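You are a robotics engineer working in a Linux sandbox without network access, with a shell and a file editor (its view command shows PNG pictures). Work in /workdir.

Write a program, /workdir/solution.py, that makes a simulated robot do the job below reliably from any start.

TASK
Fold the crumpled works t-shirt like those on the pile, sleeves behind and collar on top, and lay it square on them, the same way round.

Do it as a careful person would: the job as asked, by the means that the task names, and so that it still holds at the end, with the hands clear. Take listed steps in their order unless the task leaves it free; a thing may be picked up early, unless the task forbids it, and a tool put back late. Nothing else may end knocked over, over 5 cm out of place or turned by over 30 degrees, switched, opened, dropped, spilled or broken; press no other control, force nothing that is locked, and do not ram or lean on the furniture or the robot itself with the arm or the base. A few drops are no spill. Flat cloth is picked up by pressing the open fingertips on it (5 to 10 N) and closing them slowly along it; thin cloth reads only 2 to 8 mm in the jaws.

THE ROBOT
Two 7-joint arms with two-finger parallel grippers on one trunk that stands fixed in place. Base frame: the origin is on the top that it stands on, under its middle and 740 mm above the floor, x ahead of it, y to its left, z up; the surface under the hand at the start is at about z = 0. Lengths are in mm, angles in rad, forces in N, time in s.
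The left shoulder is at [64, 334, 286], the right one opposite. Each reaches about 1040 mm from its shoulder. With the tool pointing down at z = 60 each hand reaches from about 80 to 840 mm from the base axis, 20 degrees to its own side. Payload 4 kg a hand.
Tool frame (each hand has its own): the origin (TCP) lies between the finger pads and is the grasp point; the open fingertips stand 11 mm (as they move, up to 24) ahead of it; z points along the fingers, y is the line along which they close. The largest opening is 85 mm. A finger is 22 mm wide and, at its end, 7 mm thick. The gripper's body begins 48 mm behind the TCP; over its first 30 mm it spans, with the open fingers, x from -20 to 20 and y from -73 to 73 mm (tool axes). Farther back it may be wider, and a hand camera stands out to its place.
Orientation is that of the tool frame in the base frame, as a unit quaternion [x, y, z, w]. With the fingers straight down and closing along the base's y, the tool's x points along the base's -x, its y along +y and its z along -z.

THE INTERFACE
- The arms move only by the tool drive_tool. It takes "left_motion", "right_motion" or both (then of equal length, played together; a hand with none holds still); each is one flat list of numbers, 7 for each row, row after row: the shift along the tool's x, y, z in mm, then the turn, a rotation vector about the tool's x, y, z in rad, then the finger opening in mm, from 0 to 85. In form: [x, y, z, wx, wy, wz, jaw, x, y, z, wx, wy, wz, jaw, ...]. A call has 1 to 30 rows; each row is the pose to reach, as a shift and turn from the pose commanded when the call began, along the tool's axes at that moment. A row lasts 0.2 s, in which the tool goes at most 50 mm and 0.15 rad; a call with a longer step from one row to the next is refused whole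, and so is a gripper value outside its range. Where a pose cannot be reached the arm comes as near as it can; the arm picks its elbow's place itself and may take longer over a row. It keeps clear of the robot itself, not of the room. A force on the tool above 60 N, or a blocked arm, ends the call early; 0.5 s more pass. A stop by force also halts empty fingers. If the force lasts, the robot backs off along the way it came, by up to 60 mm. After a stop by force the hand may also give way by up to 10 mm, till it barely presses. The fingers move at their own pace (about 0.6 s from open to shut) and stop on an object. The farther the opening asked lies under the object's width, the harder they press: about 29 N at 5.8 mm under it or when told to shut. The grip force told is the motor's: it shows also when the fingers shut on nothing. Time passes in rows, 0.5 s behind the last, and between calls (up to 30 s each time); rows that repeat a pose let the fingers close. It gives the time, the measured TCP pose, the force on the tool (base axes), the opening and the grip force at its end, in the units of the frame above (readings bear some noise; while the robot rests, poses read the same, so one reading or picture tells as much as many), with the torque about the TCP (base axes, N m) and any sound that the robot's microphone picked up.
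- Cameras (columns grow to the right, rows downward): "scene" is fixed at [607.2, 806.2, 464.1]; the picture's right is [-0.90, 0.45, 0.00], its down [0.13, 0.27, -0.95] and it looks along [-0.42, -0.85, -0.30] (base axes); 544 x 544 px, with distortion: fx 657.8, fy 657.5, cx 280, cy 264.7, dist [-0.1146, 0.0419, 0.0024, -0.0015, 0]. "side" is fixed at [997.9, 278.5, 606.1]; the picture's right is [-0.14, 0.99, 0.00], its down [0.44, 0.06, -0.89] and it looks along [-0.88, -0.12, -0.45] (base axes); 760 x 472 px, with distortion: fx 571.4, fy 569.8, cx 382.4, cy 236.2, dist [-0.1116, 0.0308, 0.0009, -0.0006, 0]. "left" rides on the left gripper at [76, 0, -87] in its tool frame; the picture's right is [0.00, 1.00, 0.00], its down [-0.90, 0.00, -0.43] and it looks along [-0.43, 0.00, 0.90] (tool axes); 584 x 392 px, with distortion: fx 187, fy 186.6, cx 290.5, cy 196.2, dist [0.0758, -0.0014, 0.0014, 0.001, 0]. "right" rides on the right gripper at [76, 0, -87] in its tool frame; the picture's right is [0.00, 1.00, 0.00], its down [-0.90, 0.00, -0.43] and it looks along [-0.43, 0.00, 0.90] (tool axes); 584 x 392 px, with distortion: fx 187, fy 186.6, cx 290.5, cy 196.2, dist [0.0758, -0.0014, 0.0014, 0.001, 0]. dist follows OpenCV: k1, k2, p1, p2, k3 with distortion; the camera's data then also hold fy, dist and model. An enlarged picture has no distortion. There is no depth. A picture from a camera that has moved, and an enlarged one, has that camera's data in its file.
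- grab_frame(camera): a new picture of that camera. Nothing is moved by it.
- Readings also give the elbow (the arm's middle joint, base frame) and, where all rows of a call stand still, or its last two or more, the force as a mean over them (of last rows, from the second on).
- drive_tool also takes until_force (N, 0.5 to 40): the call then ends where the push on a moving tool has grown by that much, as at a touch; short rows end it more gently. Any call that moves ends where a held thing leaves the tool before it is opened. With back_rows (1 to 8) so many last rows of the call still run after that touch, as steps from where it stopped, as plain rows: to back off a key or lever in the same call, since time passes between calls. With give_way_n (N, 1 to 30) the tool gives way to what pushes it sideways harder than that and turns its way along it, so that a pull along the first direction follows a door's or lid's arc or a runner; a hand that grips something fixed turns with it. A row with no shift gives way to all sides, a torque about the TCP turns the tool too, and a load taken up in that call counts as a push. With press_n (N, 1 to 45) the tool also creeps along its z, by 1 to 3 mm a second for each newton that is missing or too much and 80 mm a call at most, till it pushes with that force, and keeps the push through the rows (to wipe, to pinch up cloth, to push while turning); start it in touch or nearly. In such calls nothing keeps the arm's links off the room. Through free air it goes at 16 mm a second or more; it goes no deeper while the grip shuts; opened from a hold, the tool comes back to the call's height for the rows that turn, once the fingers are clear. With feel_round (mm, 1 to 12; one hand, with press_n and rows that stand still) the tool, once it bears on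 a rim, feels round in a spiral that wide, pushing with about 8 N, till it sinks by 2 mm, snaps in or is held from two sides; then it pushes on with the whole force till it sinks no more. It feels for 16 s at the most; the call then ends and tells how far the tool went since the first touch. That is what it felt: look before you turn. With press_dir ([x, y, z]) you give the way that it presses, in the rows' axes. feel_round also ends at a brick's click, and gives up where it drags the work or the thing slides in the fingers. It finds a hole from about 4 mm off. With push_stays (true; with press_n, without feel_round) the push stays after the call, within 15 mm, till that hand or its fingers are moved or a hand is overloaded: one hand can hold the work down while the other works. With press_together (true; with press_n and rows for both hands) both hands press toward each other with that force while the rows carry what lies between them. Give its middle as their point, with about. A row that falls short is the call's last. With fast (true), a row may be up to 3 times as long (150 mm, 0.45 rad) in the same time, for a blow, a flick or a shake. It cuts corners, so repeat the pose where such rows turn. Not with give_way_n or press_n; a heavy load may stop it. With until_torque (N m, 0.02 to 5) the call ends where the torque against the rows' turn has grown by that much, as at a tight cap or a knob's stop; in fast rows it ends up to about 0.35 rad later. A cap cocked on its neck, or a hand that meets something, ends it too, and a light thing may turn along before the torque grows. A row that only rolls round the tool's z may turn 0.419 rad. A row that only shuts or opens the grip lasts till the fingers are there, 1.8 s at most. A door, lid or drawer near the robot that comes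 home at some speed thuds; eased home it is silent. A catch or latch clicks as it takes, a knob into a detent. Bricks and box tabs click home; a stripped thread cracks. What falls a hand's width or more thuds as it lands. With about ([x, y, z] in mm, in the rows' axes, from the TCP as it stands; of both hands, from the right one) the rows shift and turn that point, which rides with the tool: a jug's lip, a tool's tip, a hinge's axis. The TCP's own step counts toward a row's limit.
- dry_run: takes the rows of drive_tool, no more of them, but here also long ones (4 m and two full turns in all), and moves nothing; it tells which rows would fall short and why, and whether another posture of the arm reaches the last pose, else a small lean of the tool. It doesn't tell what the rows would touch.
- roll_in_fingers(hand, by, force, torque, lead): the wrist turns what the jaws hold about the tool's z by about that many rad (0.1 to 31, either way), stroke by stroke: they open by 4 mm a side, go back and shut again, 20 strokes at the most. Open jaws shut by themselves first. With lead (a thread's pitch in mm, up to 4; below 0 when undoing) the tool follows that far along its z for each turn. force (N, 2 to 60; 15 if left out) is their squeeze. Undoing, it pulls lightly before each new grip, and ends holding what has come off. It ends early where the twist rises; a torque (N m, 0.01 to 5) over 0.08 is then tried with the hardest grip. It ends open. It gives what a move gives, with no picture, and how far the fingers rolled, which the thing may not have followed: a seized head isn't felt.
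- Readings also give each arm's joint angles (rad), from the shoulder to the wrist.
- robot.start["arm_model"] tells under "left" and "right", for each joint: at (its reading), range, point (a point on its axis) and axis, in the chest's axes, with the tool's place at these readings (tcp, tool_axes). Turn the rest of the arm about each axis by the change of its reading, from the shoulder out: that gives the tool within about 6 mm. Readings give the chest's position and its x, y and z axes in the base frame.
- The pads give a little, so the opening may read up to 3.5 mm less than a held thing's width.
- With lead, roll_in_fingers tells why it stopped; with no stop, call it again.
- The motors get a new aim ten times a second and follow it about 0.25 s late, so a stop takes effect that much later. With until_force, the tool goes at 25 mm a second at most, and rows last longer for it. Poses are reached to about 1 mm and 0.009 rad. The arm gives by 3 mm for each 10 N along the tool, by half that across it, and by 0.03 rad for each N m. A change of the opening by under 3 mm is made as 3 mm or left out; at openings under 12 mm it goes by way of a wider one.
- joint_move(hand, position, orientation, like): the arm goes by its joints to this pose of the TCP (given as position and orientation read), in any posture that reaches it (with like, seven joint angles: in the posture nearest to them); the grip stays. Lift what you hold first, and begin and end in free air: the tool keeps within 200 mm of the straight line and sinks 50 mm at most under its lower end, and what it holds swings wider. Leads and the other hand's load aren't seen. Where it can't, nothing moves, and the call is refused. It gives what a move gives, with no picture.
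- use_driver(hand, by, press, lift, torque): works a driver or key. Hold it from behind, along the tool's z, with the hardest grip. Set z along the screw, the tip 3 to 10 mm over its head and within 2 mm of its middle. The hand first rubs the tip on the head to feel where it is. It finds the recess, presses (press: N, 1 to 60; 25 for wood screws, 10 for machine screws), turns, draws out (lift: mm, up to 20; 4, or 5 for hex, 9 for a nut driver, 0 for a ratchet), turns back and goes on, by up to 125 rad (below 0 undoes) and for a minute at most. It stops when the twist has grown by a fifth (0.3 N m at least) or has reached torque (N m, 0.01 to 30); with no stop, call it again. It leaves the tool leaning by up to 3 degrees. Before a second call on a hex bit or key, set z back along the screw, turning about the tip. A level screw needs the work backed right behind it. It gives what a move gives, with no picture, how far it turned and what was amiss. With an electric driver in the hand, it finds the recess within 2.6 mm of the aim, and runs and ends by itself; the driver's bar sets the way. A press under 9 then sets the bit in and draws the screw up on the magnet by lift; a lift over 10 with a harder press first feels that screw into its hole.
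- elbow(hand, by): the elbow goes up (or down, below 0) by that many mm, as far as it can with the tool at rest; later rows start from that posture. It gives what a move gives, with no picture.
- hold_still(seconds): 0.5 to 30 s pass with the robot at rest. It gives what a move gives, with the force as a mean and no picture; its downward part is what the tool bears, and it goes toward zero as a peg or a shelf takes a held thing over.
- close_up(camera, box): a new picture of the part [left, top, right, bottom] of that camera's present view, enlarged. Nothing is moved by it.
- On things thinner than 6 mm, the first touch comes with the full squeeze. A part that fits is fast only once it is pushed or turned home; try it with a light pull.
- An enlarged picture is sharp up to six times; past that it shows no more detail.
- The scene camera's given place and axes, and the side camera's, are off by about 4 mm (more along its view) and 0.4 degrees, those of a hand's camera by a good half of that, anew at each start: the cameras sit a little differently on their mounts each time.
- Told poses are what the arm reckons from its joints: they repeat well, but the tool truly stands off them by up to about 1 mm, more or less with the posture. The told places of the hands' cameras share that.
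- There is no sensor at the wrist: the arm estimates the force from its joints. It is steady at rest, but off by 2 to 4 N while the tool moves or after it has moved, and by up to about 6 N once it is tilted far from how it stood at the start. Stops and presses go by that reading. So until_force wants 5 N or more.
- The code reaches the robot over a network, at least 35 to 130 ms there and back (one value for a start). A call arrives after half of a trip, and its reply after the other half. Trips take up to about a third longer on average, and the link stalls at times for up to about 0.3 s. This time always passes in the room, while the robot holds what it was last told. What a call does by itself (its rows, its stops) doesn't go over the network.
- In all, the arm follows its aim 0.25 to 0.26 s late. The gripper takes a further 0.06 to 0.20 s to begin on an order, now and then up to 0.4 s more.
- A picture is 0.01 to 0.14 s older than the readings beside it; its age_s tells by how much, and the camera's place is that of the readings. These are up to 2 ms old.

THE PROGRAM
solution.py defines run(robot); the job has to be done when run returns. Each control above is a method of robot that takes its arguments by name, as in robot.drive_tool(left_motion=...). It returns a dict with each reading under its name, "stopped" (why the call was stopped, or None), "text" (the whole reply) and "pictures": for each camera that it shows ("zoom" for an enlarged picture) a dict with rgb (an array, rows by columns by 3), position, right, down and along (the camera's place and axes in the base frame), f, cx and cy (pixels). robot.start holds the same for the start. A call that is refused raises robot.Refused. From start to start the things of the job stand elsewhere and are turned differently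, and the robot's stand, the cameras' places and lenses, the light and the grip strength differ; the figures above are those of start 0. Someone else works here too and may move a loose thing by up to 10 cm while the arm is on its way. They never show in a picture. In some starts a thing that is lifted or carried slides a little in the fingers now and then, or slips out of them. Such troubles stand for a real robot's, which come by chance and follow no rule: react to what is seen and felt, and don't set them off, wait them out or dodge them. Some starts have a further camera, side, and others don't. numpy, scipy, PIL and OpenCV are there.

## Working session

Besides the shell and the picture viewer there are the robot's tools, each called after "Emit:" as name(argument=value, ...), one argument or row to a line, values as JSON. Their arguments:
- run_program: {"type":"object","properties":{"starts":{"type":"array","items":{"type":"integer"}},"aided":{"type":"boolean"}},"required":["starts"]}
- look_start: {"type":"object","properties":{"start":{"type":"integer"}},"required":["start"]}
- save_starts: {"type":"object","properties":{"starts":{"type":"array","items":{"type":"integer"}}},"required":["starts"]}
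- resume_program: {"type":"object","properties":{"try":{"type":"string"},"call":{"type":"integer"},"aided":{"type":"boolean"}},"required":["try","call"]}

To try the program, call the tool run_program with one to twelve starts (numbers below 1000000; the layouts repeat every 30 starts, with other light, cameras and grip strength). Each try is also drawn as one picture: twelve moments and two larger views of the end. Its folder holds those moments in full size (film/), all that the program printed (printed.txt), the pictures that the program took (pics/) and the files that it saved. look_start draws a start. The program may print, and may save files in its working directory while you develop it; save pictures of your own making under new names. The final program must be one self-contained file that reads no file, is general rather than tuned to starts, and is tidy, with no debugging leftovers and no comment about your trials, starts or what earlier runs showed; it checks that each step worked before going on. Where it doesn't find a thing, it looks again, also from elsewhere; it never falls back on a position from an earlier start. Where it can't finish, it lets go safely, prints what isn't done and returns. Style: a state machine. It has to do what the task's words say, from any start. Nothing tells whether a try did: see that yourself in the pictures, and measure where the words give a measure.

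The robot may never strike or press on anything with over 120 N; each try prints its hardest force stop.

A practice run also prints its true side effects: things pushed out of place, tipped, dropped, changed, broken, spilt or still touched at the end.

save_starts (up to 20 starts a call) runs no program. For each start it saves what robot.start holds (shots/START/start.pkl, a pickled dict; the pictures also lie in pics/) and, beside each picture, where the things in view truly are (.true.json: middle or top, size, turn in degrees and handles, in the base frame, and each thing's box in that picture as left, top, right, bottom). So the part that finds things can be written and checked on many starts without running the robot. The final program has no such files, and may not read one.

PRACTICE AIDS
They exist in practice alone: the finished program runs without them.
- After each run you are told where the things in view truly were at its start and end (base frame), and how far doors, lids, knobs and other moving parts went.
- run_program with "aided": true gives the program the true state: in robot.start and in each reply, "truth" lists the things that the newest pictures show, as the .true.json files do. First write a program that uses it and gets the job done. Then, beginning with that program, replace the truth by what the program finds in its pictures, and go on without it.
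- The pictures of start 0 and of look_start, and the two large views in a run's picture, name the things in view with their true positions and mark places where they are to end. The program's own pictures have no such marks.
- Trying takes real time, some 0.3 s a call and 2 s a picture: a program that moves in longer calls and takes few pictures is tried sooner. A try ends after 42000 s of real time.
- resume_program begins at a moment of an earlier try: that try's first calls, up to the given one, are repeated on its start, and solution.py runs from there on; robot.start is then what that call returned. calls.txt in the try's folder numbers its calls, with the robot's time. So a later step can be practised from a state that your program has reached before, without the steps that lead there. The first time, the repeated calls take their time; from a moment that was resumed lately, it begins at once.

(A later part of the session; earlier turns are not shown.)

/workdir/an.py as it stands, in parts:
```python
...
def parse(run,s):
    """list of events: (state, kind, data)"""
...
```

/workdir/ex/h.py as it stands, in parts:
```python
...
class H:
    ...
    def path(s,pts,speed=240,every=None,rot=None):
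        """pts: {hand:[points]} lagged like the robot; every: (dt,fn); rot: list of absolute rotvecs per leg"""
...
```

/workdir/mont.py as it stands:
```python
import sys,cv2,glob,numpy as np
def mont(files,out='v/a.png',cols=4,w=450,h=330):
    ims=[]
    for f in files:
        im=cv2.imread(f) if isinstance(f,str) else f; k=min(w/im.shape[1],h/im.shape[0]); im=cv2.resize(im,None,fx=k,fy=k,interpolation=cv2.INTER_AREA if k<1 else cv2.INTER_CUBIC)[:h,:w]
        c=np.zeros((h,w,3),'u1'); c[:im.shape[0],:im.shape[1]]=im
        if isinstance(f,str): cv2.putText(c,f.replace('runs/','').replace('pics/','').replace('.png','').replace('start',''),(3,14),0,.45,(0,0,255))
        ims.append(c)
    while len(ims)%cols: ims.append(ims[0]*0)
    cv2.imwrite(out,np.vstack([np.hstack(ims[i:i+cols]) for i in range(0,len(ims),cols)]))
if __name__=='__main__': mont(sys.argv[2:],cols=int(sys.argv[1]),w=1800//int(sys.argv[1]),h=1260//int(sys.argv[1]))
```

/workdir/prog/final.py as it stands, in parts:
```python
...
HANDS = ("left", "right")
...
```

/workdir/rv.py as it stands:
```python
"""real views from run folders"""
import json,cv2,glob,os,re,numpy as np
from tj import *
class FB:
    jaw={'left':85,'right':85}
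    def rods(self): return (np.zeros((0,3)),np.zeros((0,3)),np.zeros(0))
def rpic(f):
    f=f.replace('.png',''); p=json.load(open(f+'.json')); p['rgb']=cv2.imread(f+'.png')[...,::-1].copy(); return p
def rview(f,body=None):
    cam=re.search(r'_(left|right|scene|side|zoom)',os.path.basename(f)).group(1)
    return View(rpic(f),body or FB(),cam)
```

View /workdir/v/a.png

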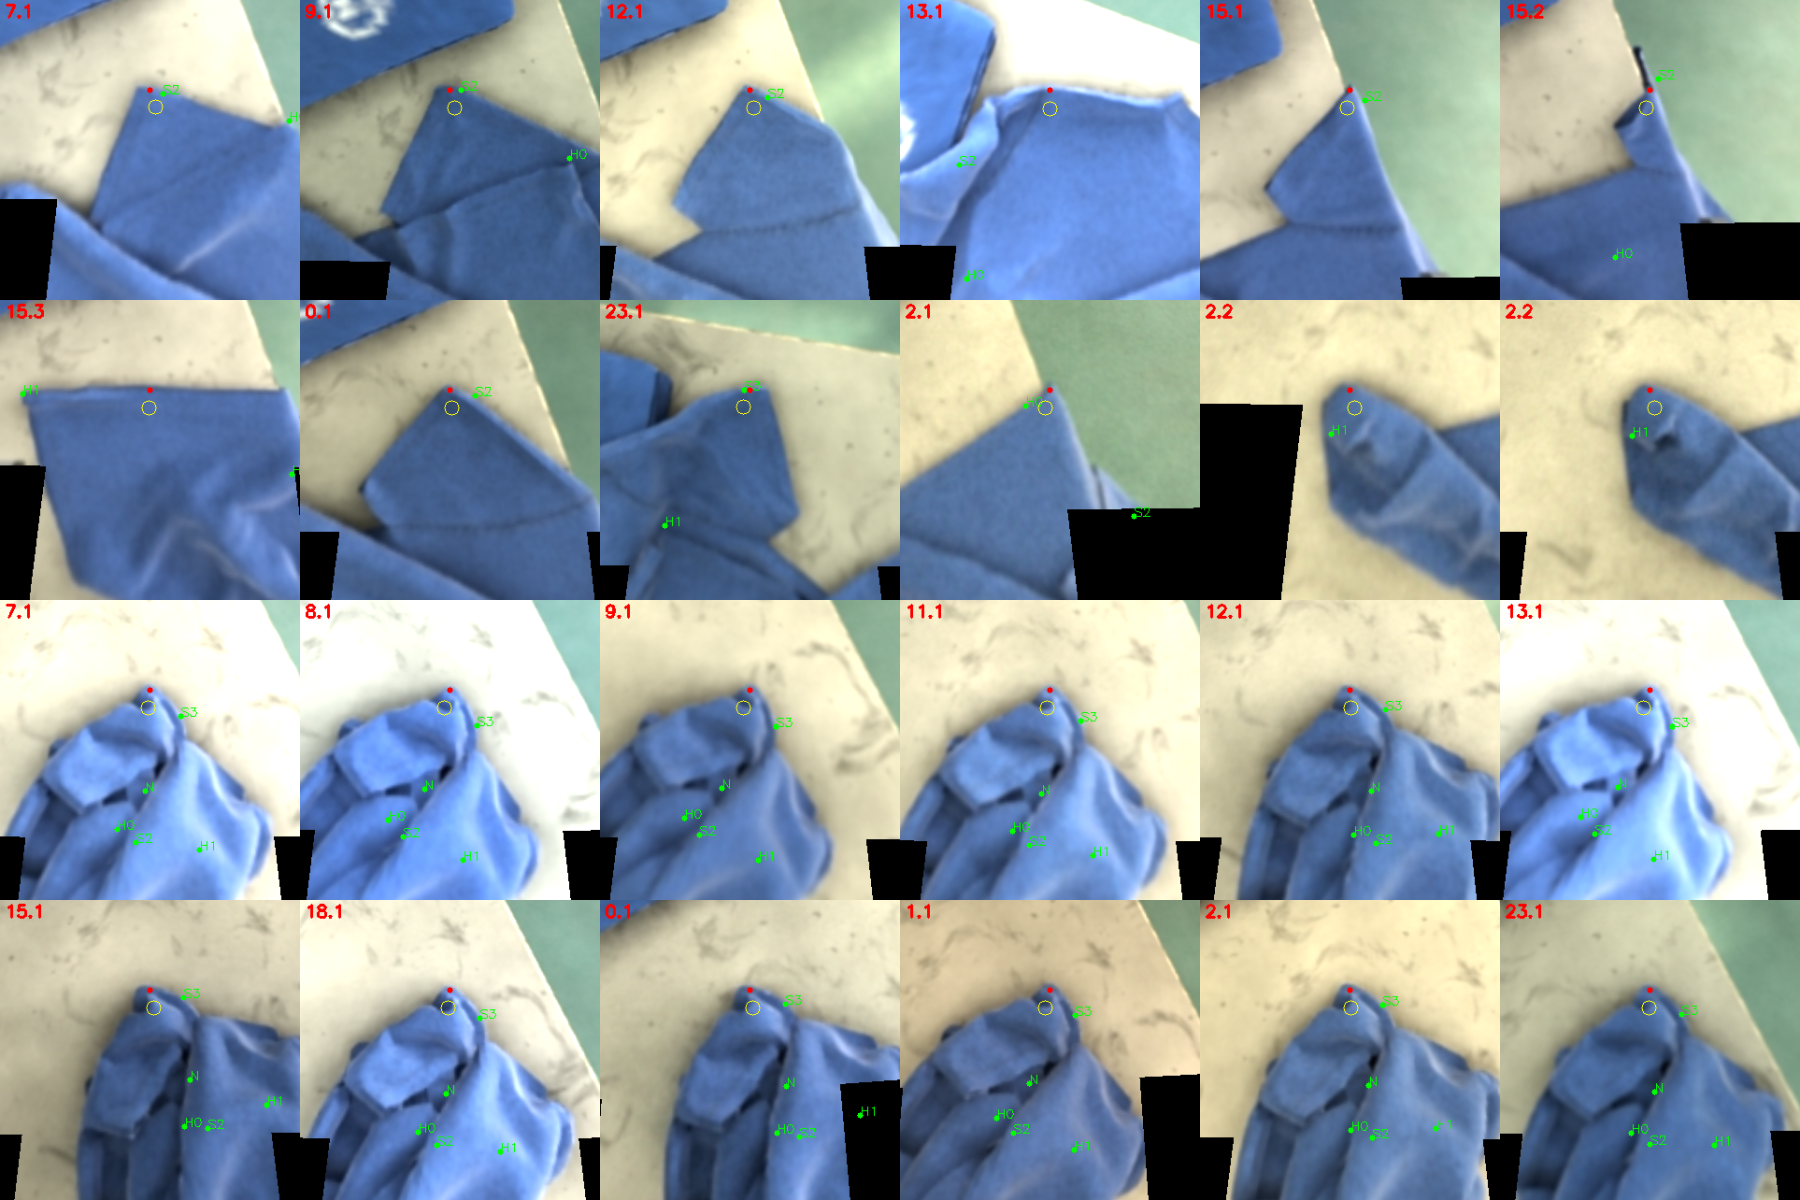

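View /workdir/v/b.png

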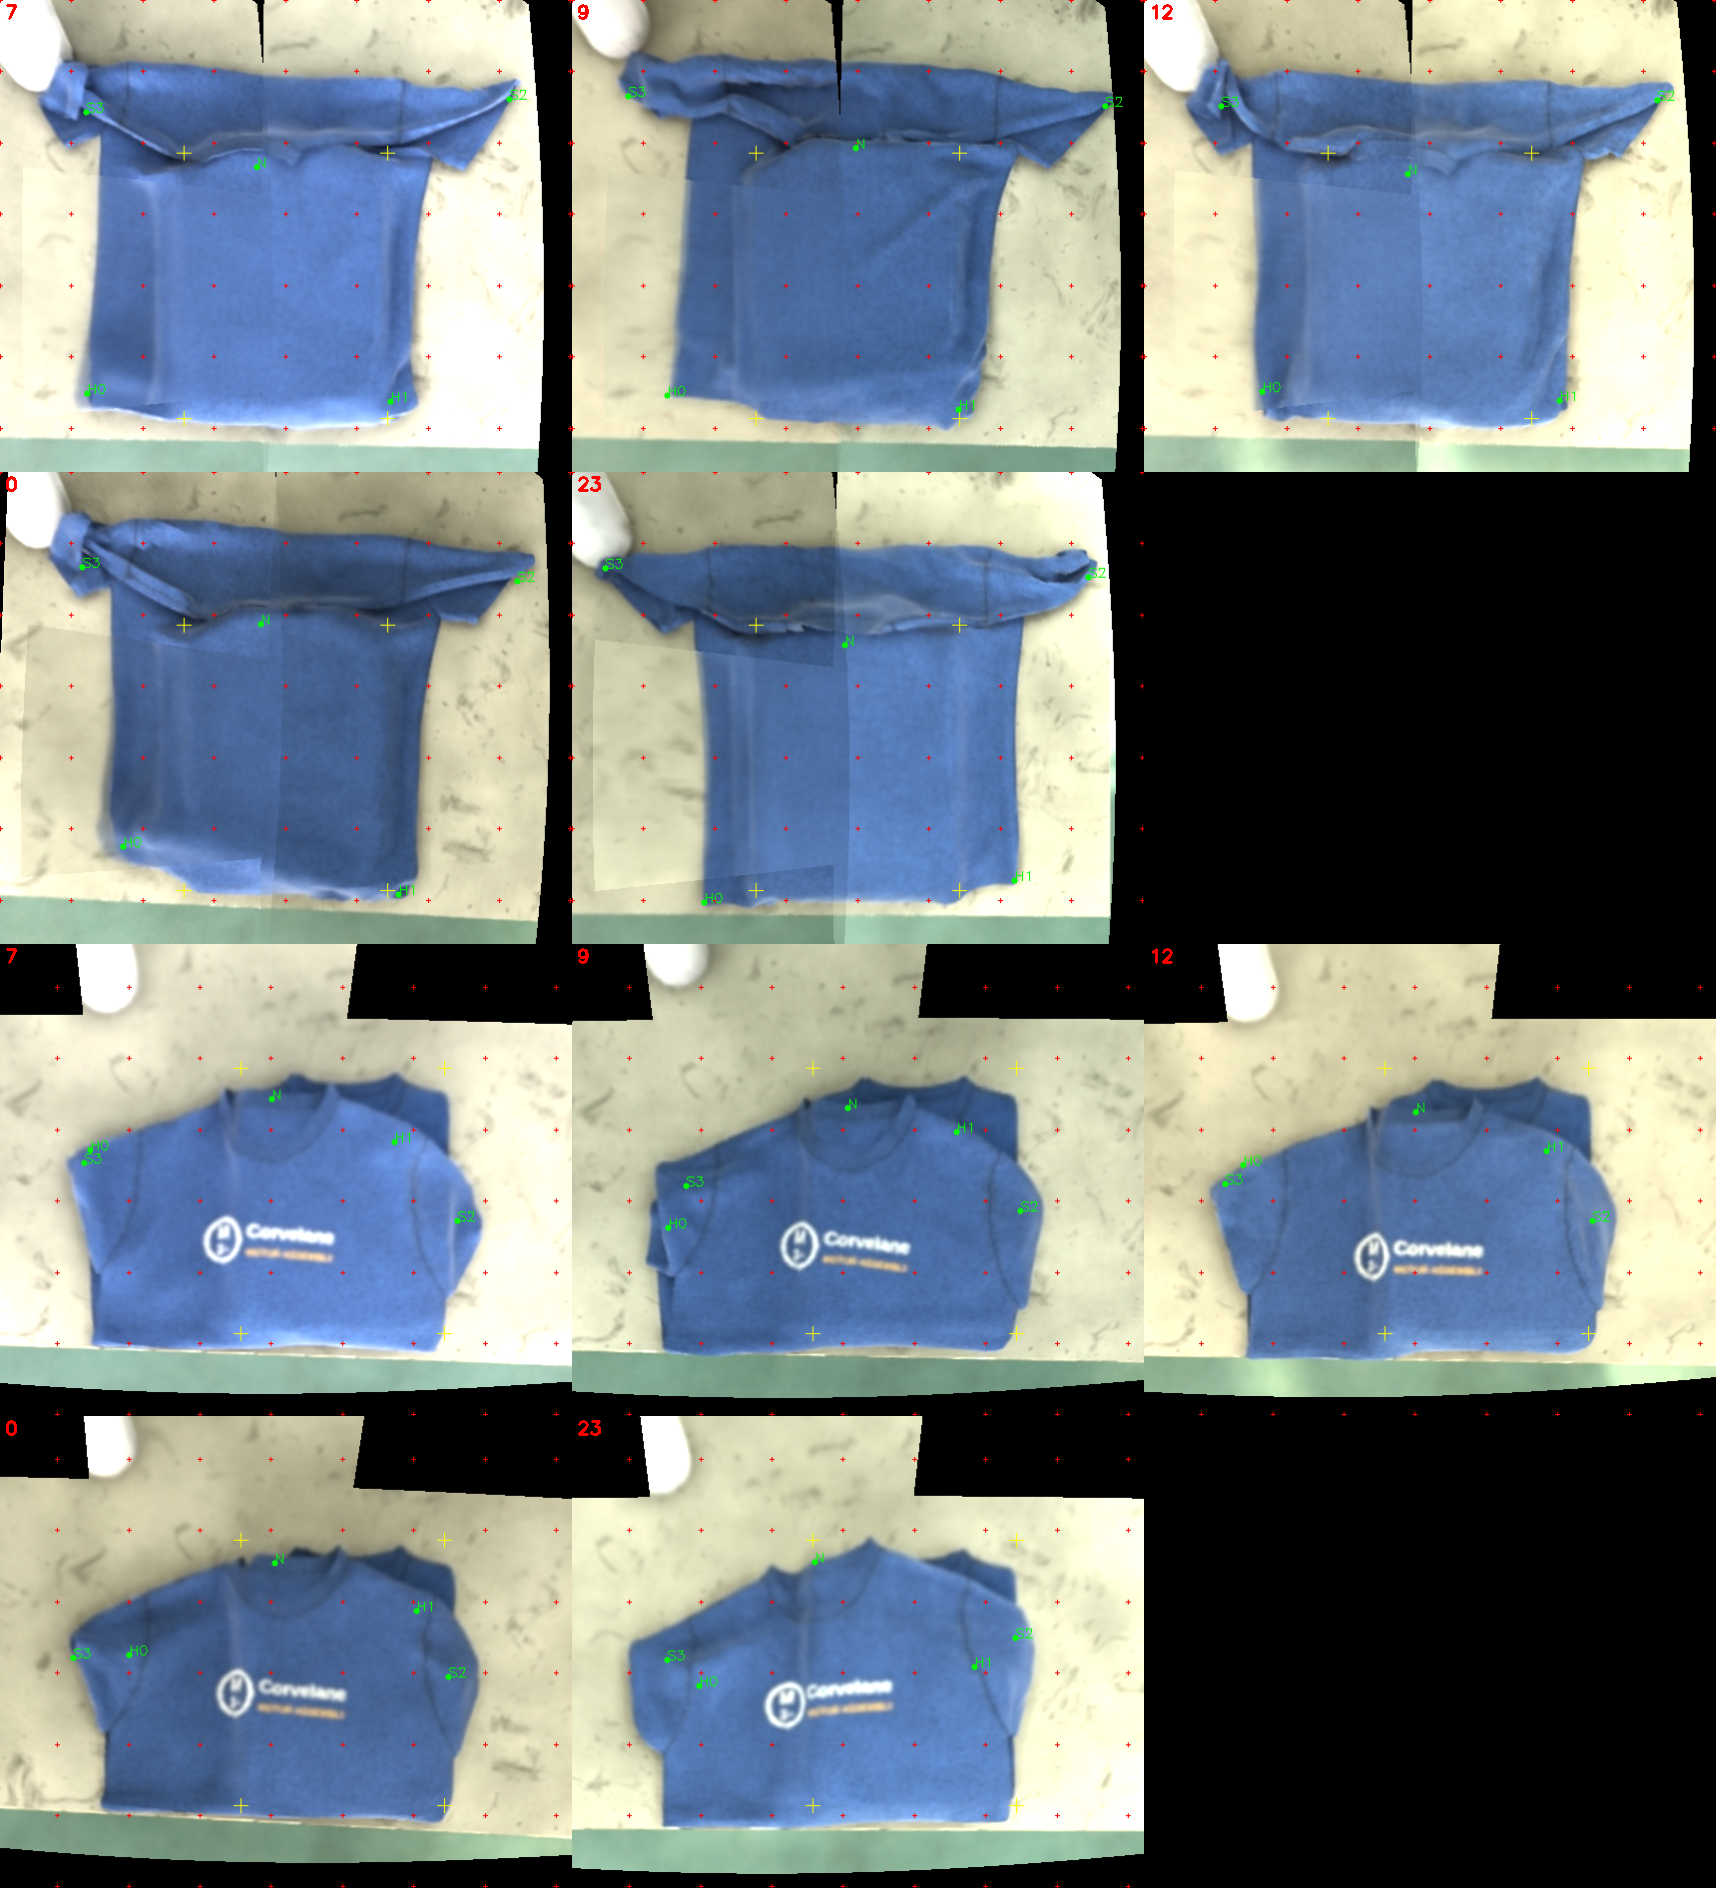

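```bash
cd /workdir; python3 - <<'EOF'
import sys; sys.path.insert(0,'/workdir')
from an import *
for s in (7,9,12,0,23):
    print(s,sorted(os.path.basename(f) for f in glob.glob(f'runs/011_start{s}/film/*'))[-5:], [ (e['cam'],e['t']) for e in parse('011',s) if e['state'] in('fold_sides','inspect','return_pile')])
fs=[]
for s in (9,12,0,23):
    ev=parse('011',s); x=[e['f'] for e in ev if e['state'] in('fold_sides','inspect') and e['cam'] not in HANDS]
    fs+=x[-2:]+sorted(glob.glob(f'runs/011_start{s}/film/*.png'))[-3:-2]
mont(fs,cols=3,w=600,h=400)
EOF
```

```text
7 ['07_102s.png', '08_115s.png', '09_141s.png', '10_157s.png', '11_185s.png'] [('left', 152.5), ('side', 167.8), ('side', 174.8), ('left', 182.9)]
9 ['07_102s.png', '08_114s.png', '09_138s.png', '10_157s.png', '11_187s.png'] [('left', 153.6), ('side', 172.2), ('side', 178.3), ('left', 185.3)]
12 ['07_106s.png', '08_115s.png', '09_140s.png', '10_159s.png', '11_186s.png'] [('left', 155.0), ('side', 170.2), ('side', 176.3), ('left', 183.9)]
0 ['07_118s.png', '08_133s.png', '09_152s.png', '10_185s.png', '11_220s.png'] [('left', 169.6), ('side', 189.1), ('side', 195.9), ('left', 205.2), ('left', 215.6), ('left', 218.9)]
23 ['07_129s.png', '08_146s.png', '09_162s.png', '10_194s.png', '11_230s.png'] [('left', 188.7), ('side', 202.3), ('side', 208.6), ('left', 215.2), ('left', 225.6), ('left', 229.5)]
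```

View /workdir/v/a.png

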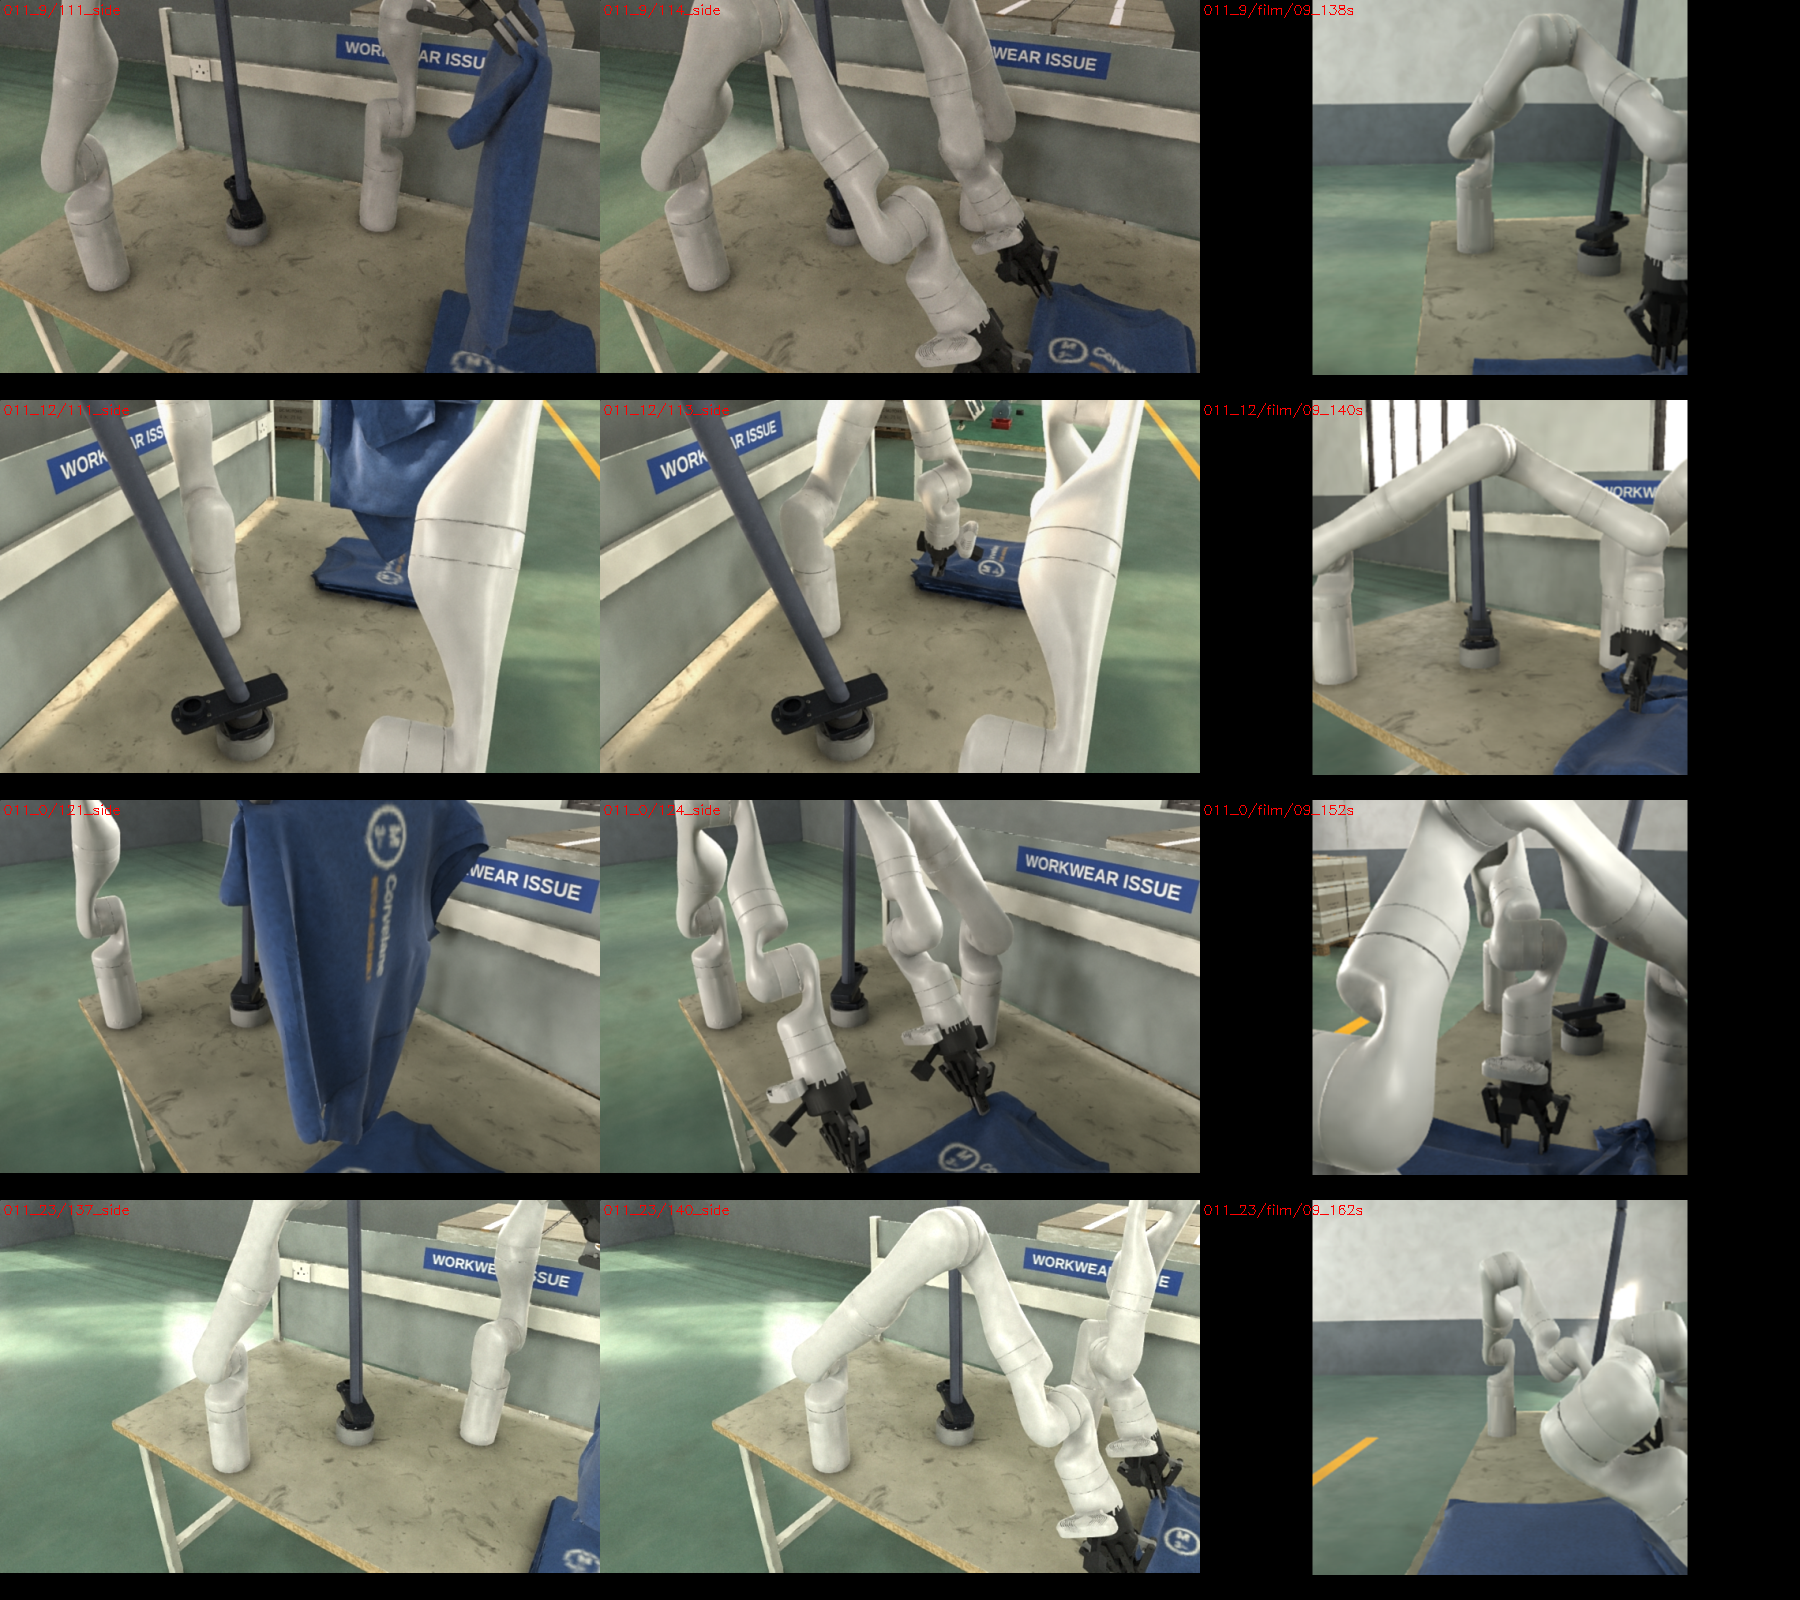

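```bash
cd /workdir; cat > lg.sh <<'EOF'
#!/bin/bash
# lg.sh RUN START FROM TO
sed -n "/== $3/,/== $4/p" runs/$1_start$2/log.txt | sed 's/ real=[0-9]*//; s/\.0\([],]\)/\1/g; s/ span=.*//; s/, /,/g' | grep -v "STOP stopped in row .* hand): the force on the tool changed\|TRUTH\| pic \|outmost" | ${Q:-cat} | cut -c1-${W:-200}
EOF
chmod +x lg.sh; ./lg.sh 011 0 spread finish; ./lg.sh 011 9 fold_sides inspect
```

```text
== spread t=133.4
   #74 drive 21  t=138.4 | l [896,471,577] w3.5 F[-1,0,0] q[0,0.7,0.6,0.6,-0.6,0.9,-0.4] | r [455,16,571] w4.9 F[1,1,-2] q[0.6,0.3,-0.3,0.6,0.2,1.8,0]
   #76 drive 19  t=143.1 | l [547,774,74] w3.5 F[2,2,-1] q[-0.2,1.4,0.9,0.5,-0.1,1.6,-0.2] | r [139,348,73] w4.9 F[2,1,-1] q[0.8,1.1,-0.6,1.4,-0.4,0.6,0]
   #78 drive 1  t=145.2 | l [547,774,74] w50.0 F[1,3,0] q[-0.2,1.4,0.9,0.5,-0.1,1.6,-0.2] | r [140,348,73] w50.0 F[2,0,0] q[0.8,1.1,-0.6,1.4,-0.4,0.6,0]
== fold_across t=145.2
   #79 drive 9  t=147.8 | l [654,472,291] w84.8 F[1,0,0] q[-0,0.8,0.6,0.7,-0.5,1.8,-0.4] | r [392,195,290] w84.8 F[0,1,1] q[0.9,0.8,-0.2,0.6,0.2,1.7,-0.3]
  find_seams((View,View)) -> ([305.7  274.75   0.  ],[587.75 569.56   0.  ])
   #82 drive 8  t=150.3 | l [587,570,9] w50.0 F[0,2,1] q[-0.1,1,0.6,1.3,-0.6,1,0] | r [306,277,10] w50.0 F[0,0,0] q[1.1,1.1,-0.2,0.9,0.2,1.1,-0.5]
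   #83 drive 6 {'press_n': 7} t=152.1 | l [589,570,-1] w50.5 F[0,0,7] q[-0.1,1,0.6,1.3,-0.6,1,0] | r [306,276,0] w50.0 F[1,0,5] q[1.1,1.1,-0.2,0.9,0.2,1.1,-0.5]
   #84 drive 3 {'press_n': 7} t=155.2 | l [589,571,2] w4.1 F[0,2,7] q[-0.1,1,0.6,1.4,-0.6,1,0] | r [308,278,4] w3.5 F[1,0,7] q[1.1,1.1,-0.2,0.9,0.2,1.1,-0.5]
  pinch({right: [305.7  274.75   0.     7.09   0.     0.     0.  ],left: [587.75 569.56   0.     7.09   0.     0.     0.  ]},50) -> True
   #85 drive 11  t=158.2 | l [488,544,414] w4.1 F[1,2,0] q[-0.1,0.5,0.7,0.9,-0.3,1.9,-0.1] | r [210,256,412] w3.5 F[1,2,0] q[1.2,0.6,-0.2,0.6,0.2,1.7,-0.6]
   #87 drive 2 {'until_force': 6} t=160.3 | l [512,569,413] w4.1 F[-1,1,0] q[-0.2,0.5,0.7,0.8,-0.4,1.9,-0.1] | r [186,231,411] w3.5 F[3,4,0] q[1.3,0.5,-0.2,0.8,0.1,1.7,-0.6]
  stretch(470.0) -> 469.6
   #88 drive 17  t=164.3 | l [762,325,48] w4.1 F[-1,1,1] q[0.1,1.2,0.6,0.6,-0.5,1.4,-0.7] | r [442,-9,17] w3.5 F[1,4,0] q[0.6,0.8,-0.2,1.7,0.2,0.7,-0]
   #90 drive 1  t=165.6 | l [763,325,48] w40.0 F[0,2,1] q[0.1,1.2,0.6,0.6,-0.5,1.4,-0.7] | r [442,-9,18] w40.5 F[-1,1,-1] q[0.6,0.8,-0.2,1.7,0.2,0.7,-0]
== fold_sides t=165.6
   #91 drive 16  t=169.6 | l [428,227,441] w84.8 F[0,2,0] q[0.6,0.2,0.4,1.2,-0.1,1.8,0.6] | r [426,-465,330] w85.3 F[0,1,1] q[-0.2,0.2,0.2,1.5,-0,1.5,0.4]
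  find_logo(Map) -> <1074>
   #93 drive 12  t=173.6 | l [346,247,250] w84.8 F[1,1,2] q[0.6,0,0.3,2,-0,1.2,0.5] | r [527,76,250] w85.3 F[-1,0,0] q[0.7,0.8,0,0.7,-0,1.6,-1.5]
   #94 drive 6  t=176.2 | l [345,248,10] w50.0 F[0,2,0] q[0.4,0.5,0.2,2.3,-0.3,0.3,0.8] | r [523,78,10] w50.5 F[1,0,0] q[0.7,1,0,1.1,-0,1,-1.5]
   #95 drive 6 {'press_n': 7} t=177.9 | l [346,248,2] w50.5 F[1,3,7] q[0.4,0.6,0.1,2.3,-0.3,0.2,0.8] | r [524,79,2] w50.8 F[0,-1,7] q[0.7,1,0,1.2,-0,1,-1.5]
   #96 drive 3 {'press_n': 7} t=184.9 | l [347,248,5] w4.9 F[0,1,7] q[0.4,0.6,0.2,2.4,-0.3,0.2,0.8] | r [525,80,6] w8.1 F[0,0,7] q[0.7,1,0.1,1.2,-0,1,-1.5]
  pinch({right: [523.59  77.21   0.    -0.76   0.     0.     0.  ],left: [345.84 247.27   0.    -0.76   0.     0.     0.  ]},50) -> True
   #97 drive 17  t=189.1 | l [410,359,579] w4.9 F[1,1,0] q[0.4,-0.1,0.4,1,0.1,1.8,0.8] | r [589,186,575] w6.8 F[-1,3,-1] q[0.8,0.5,0.1,0.6,-0.1,1.2,-1.5]
   #99 drive 27  t=195.9 | l [387,337,63] w4.9 F[2,1,1] q[1.1,0.6,0.8,2.4,0.4,0.2,0] | r [568,166,61] w6.8 F[0,2,1] q[0.7,0.8,-0,1.6,-0.1,0.1,-1.4]
   #101 drive 1  t=197.2 | l [387,337,63] w27.5 F[2,1,1] q[1.1,0.6,0.8,2.4,0.4,0.2,0] | r [568,165,61] w27.5 F[1,1,1] q[0.7,0.8,-0,1.6,-0.1,0.1,-1.4]
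   #102 drive 3  t=199.2 | l [374,316,106] w27.5 F[2,1,0] q[1.3,0.4,0.9,2.4,0.4,0.4,-0] | r [549,145,103] w27.5 F[0,2,0] q[0.7,0.7,-0,1.7,-0.1,0.2,-1.4]
== inspect t=199.2
   #103 drive 17  t=203.4 | l [515,352,439] w85.3 F[0,2,0] q[0.5,0.5,1.3,0.9,-0.5,2,-0.4] | r [423,-463,329] w85.3 F[0,2,0] q[-0.2,0.2,0.2,1.5,-0,1.4,0.4]
   #104 elbow 0 {'hand': 'left','by': 46.168200340572184} t=205.2 | l [515,353,440] w85.3 F[1,1,1] q[0.4,0.4,0.8,0.9,-0.3,1.9,-0.5] elbow [216.9,277,673.2] ideal [204. 337. 681.]
  find_logo(Map) -> <1241>
== return_pile t=205.2
   #106 drive 21  t=210.1 | r [432,253,0] w85.3 F[-1,2,0] q[1.2,0.9,0.2,1.6,0.5,0,-0.8]
   #107 drive 6  t=211.9 | r [509,333,3] w85.6 F[-4,-1,3] q[1,1.1,-0,1.2,0.5,0.3,-0.7]
   #108 drive 6  t=214.4 | r [485,307,197] w85.3 F[-1,1,0] q[0.9,0.8,-0.2,1.2,0.5,0.6,-0.5]
   #109 drive 2  t=215.6 | l [565,408,419] w85.3 F[-1,2,1] q[0.2,0.5,0.8,0.8,-0.4,1.9,-0.4]
  refit(View,False) -> None
   #111 drive 12  t=218.9 | l [527,432,471] w85.3 F[1,1,0] q[0,0.4,0.5,0.8,-0.2,1.8,1.1]
  refit(View,False) -> None
Set back: the pile does not show where it was
== finish t=218.9
== fold_sides t=149.8
   #83 drive 16  t=153.6 | l [451,176,442] w85.3 F[2,1,0] q[0.4,0.3,0.1,1,-0,1.8,0.4] | r [427,-465,330] w85.3 F[1,-1,0] q[-0.2,0.2,0.2,1.5,-0,1.5,0.4]
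  find_logo(Map) -> <1084>
   #85 drive 11  t=157.2 | l [366,189,250] w85.3 F[1,-1,0] q[0.4,0.1,0,1.8,-0,1.2,0.3] | r [545,21,249] w85.3 F[-2,-2,-2] q[0.7,0.7,0.1,0.9,-0.1,1.5,-1.3]
   #86 drive 6  t=159.7 | l [367,192,10] w50.5 F[1,-1,2] q[0.4,0.6,-0,2.2,0,0.4,0.3] | r [544,23,9] w50.0 F[0,-2,0] q[0.7,1,0.1,1.2,-0.1,0.9,-1.3]
   #87 drive 6 {'press_n': 7} t=161.4 | l [367,191,4] w50.5 F[0,-1,3] q[0.4,0.6,-0,2.2,0,0.3,0.3] | r [545,24,2] w50.5 F[-1,0,7] q[0.7,1,0.1,1.2,-0.1,0.9,-1.3]
   #88 drive 3 {'press_n': 7} t=168.2 | l [369,191,6] w5.9 F[1,-1,6] q[0.4,0.6,0,2.2,0,0.3,0.3] | r [546,25,5] w8.1 F[0,-1,8] q[0.7,1,0.1,1.2,-0.1,0.9,-1.3]
  pinch({right: [544.74  21.33   0.    -0.76   0.     0.     0.  ],left: [366.64 191.03   0.    -0.76   0.     0.     0.  ]},50) -> True
   #89 drive 17  t=172.2 | l [429,308,579] w5.7 F[1,0,-1] q[0.2,-0,0.1,1,-0,1.8,0.7] | r [611,136,577] w3.5 F[2,0,-1] q[0.8,0.5,0.2,0.6,-0.1,1.3,-1.4]
   #91 drive 27  t=178.3 | l [411,289,64] w5.7 F[3,-3,3] q[1.1,0.6,0.5,2.4,1.2,0.3,-1] | r [593,118,63] w3.5 F[-1,-1,0] q[0.6,0.8,-0.1,1.6,-0.2,0.1,-1.2]
   #93 drive 1  t=179.5 | l [411,289,63] w28.4 F[2,-2,2] q[1.1,0.6,0.5,2.4,1.2,0.3,-1] | r [592,118,63] w28.4 F[0,-1,-1] q[0.6,0.8,-0.1,1.6,-0.2,0.1,-1.2]
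   #94 drive 3  t=180.8 | l [392,268,104] w28.4 F[3,-1,0] q[1.1,0.4,0.4,2.4,0.9,0.6,-0.8] | r [572,97,104] w28.4 F[-2,0,-2] q[0.6,0.7,-0.1,1.7,-0.2,0.1,-1.2]
== inspect t=180.8
```

```bash
cd /workdir; awk '/== take_lowest/{n++} /== recover/{exit} n>=1' runs/011_start11/log.txt | sed 's/ real=[0-9]*//; s/ q\[[^]]*\]//g; s/\.0\([],]\)/\1/g; s/ span=.*//; s/, /,/g' | cut -c1-230 | tail -22; echo; awk '/== take_lowest/{n++} /== recover/{exit} n>=1' runs/011_start1/log.txt | sed 's/ real=[0-9]*//; s/ q\[[^]]*\]//g; s/\.0\([],]\)/\1/g; s/ span=.*//; s/, /,/g' | cut -c1-200; grep -h "left the tool\|text:" runs/011_start*/log.txt | cut -c1-120 | sort | uniq -c | sort -rn | head
```

```text
   #33 pic left [[328,391,360],[330,318,152],[227,343,249],[301,301,823]] [287,264,563] 0.07 856.0 [530,356,29] 46.0
   #34 pic scene [[323,391,359],[336,316,153],[225,329,248],[301,301,823]] [288,261,564] 0.08 856.0 [530,356,29] 46.0
   #35 pic side [[315,389,358],[339,314,153],[222,319,247],[301,301,823]] [289,258,565] 0.08 856.0 [530,356,29] 46.0
  lower_edge(Site,90,90,(View,View,View)) -> (<0>,[440 250 230 200 170 160 160])
   #36 drive 16  t=67.6 | r [436,-192,419] w7.1 F[1,-1,-1]
   #37 pic side [[422,48,18],[381,237,2],[290,82,1],[416,-184,404]] [396,-158,141] 0.19 444.0 [530,356,29] 46.0
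   #38 drive 14  t=71.2 | l [324,199,271] w85.1 F[1,0,0]
   #39 pic side [[422,48,18],[381,237,2],[290,82,1],[416,-184,404]] [396,-158,141] 0.19 444.0 [530,356,29] 46.0
   #40 pic left [[422,48,18],[381,237,2],[290,82,1],[416,-184,404]] [396,-158,141] 0.19 444.0 [530,356,29] 46.0
  outmost(<10760>,[-0.27  0.96 -0.  ]) -> ([343.13 243.51   0.  ],[ 0.08 -1.    0.  ])
   #41 drive 7  t=73.3 | l [345,223,10] w45.3 F[0,-1,1]
   #42 drive 6 {'press_n': 7} t=75.1 | l [345,223,1] w45.3 F[-1,-1,2]
   #43 drive 3 {'press_n': 7} t=82.2 | l [346,223,3] w6.9 F[-2,-2,7]
  pinch({left: [344.72 223.58   0.     1.34   0.     0.     0.  ]},45) -> True
  pinch_tip(left,[330. 180.   0.],[-0.27  0.96 -0.  ]) -> [343.13 243.51   0.  ]
   #44 drive 1  t=84.1 | r [436,-194,419] w49.7 F[0,0,0]
== take_lowest t=84.1
  best_spot(<lambda>,[0.9 1.  1.1 1.2 1.3 1.4 1.5 1.6]) -> ([290. -10.   0.],[0.36 0.93 0.  ])
   #45 drive 30  t=88.4 | l [316,113,410] w0.0 F[-1,0,0] | r [425,-464,330] w85.1 F[-1,0,-1]
      STOP stopped in row 19 (left hand): the held thing left the tool; the commanded pose is now the measured one
   #46 pic side [[550,103,-733],[595,-189,-737],[246,-169,-724],[466,46,-739]] [386,-94,-736] 0.19 -658.0 [530,356,29] 46.0
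Set back: the cloth slipped out of the fingers

== take_lowest t=58.1
  best_spot(<lambda>,[-0.9 -1.  -1.1 -1.2 -1.3 -1.4 -1.5 -1.6]) -> ([320. 160.   0.],[ 0.27 -0.96  0.  ])
   #31 drive 22  t=63.1 | l [426,464,330] w85.2 F[0,1,1] | r [286,268,844] w7.2 F[-1,0,0]
   #32 pic side [[263,246,360],[339,295,148],[187,359,258],[296,271,829]] [239,265,569] 0.09 859.0 [671,497,29] 46.0
   #33 drive 16  t=67.3 | l [802,626,0] w85.2 F[-2,2,0]
   #34 pic side [[283,239,362],[336,317,149],[182,321,254],[296,271,828]] [257,260,568] 0.09 858.0 [671,497,29] 46.0
   #35 drive 11  t=70.3 | l [647,465,6] w85.5 F[3,5,7]
   #36 pic side [[299,237,362],[342,322,149],[167,292,256],[296,271,828]] [258,256,569] 0.09 859.0 [542,349,29] 49.0
   #37 drive 6  t=72.2 | l [668,486,194] w85.2 F[0,0,0]
   #38 drive 7  t=74.2 | l [525,337,421] w85.2 F[0,0,0]
   #39 pic left [[227,186,382],[187,243,173],[86,251,288],[296,272,828]] [209,209,588] 0.09 858.0 [546,352,29] 50.0
  refit(View,False) -> Pile([554.54 351.36],49.9,282x361,37)
  push_pile(Site) -> True
   #40 drive 11  t=77.4 | l [427,464,330] w85.2 F[1,0,0]
   #41 pic side [[287,238,362],[300,290,144],[174,309,254],[296,272,828]] [255,248,570] 0.08 859.0 [546,352,29] 50.0
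   #42 pic left [[290,240,361],[299,293,144],[175,304,254],[296,272,828]] [258,246,570] 0.08 859.0 [546,352,29] 50.0
   #43 pic scene [[294,240,361],[304,296,145],[176,298,253],[296,272,828]] [261,246,570] 0.09 859.0 [546,352,29] 50.0
   #44 pic side [[298,241,361],[311,301,144],[176,295,253],[296,272,828]] [262,245,569] 0.09 859.0 [546,352,29] 50.0
  lower_edge(Site,90,90,(View,View,View)) -> (<0>,[180  50  20  10  20 130 120])
   #45 drive 15  t=81.6 | r [423,-216,500] w6.3 F[1,-2,0]
   #46 pic side [[385,-219,-4],[409,-3,2],[341,-9,1],[411,-220,488]] [377,-240,227] 0.14 525.0 [546,352,29] 50.0
   #47 drive 13  t=85.1 | l [314,179,270] w85.2 F[-1,0,0]
   #48 pic side [[392,-266,-4],[470,-221,-242],[362,-167,-123],[410,-219,488]] [382,-265,230] 0.09 525.0 [546,352,29] 50.0
   #49 pic left [[392,-266,-4],[468,-226,-242],[361,-168,-123],[410,-219,488]] [382,-265,231] 0.09 525.0 [546,352,29] 50.0
Set back: no cloth shows where the shirt should lie
     14       text: hardest press of base, trunk or arm so far: 50 N
      1       text: the left upper arm leant on something, up to 52 N
      1       text: the left forearm leant on something, up to 5 N
      1       STOP stopped in row 2 (left hand): the held thing left the tool; the commanded pose is now the measured one
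      1       STOP stopped in row 19 (left hand): the held thing left the tool; the commanded pose is now the measured one
```

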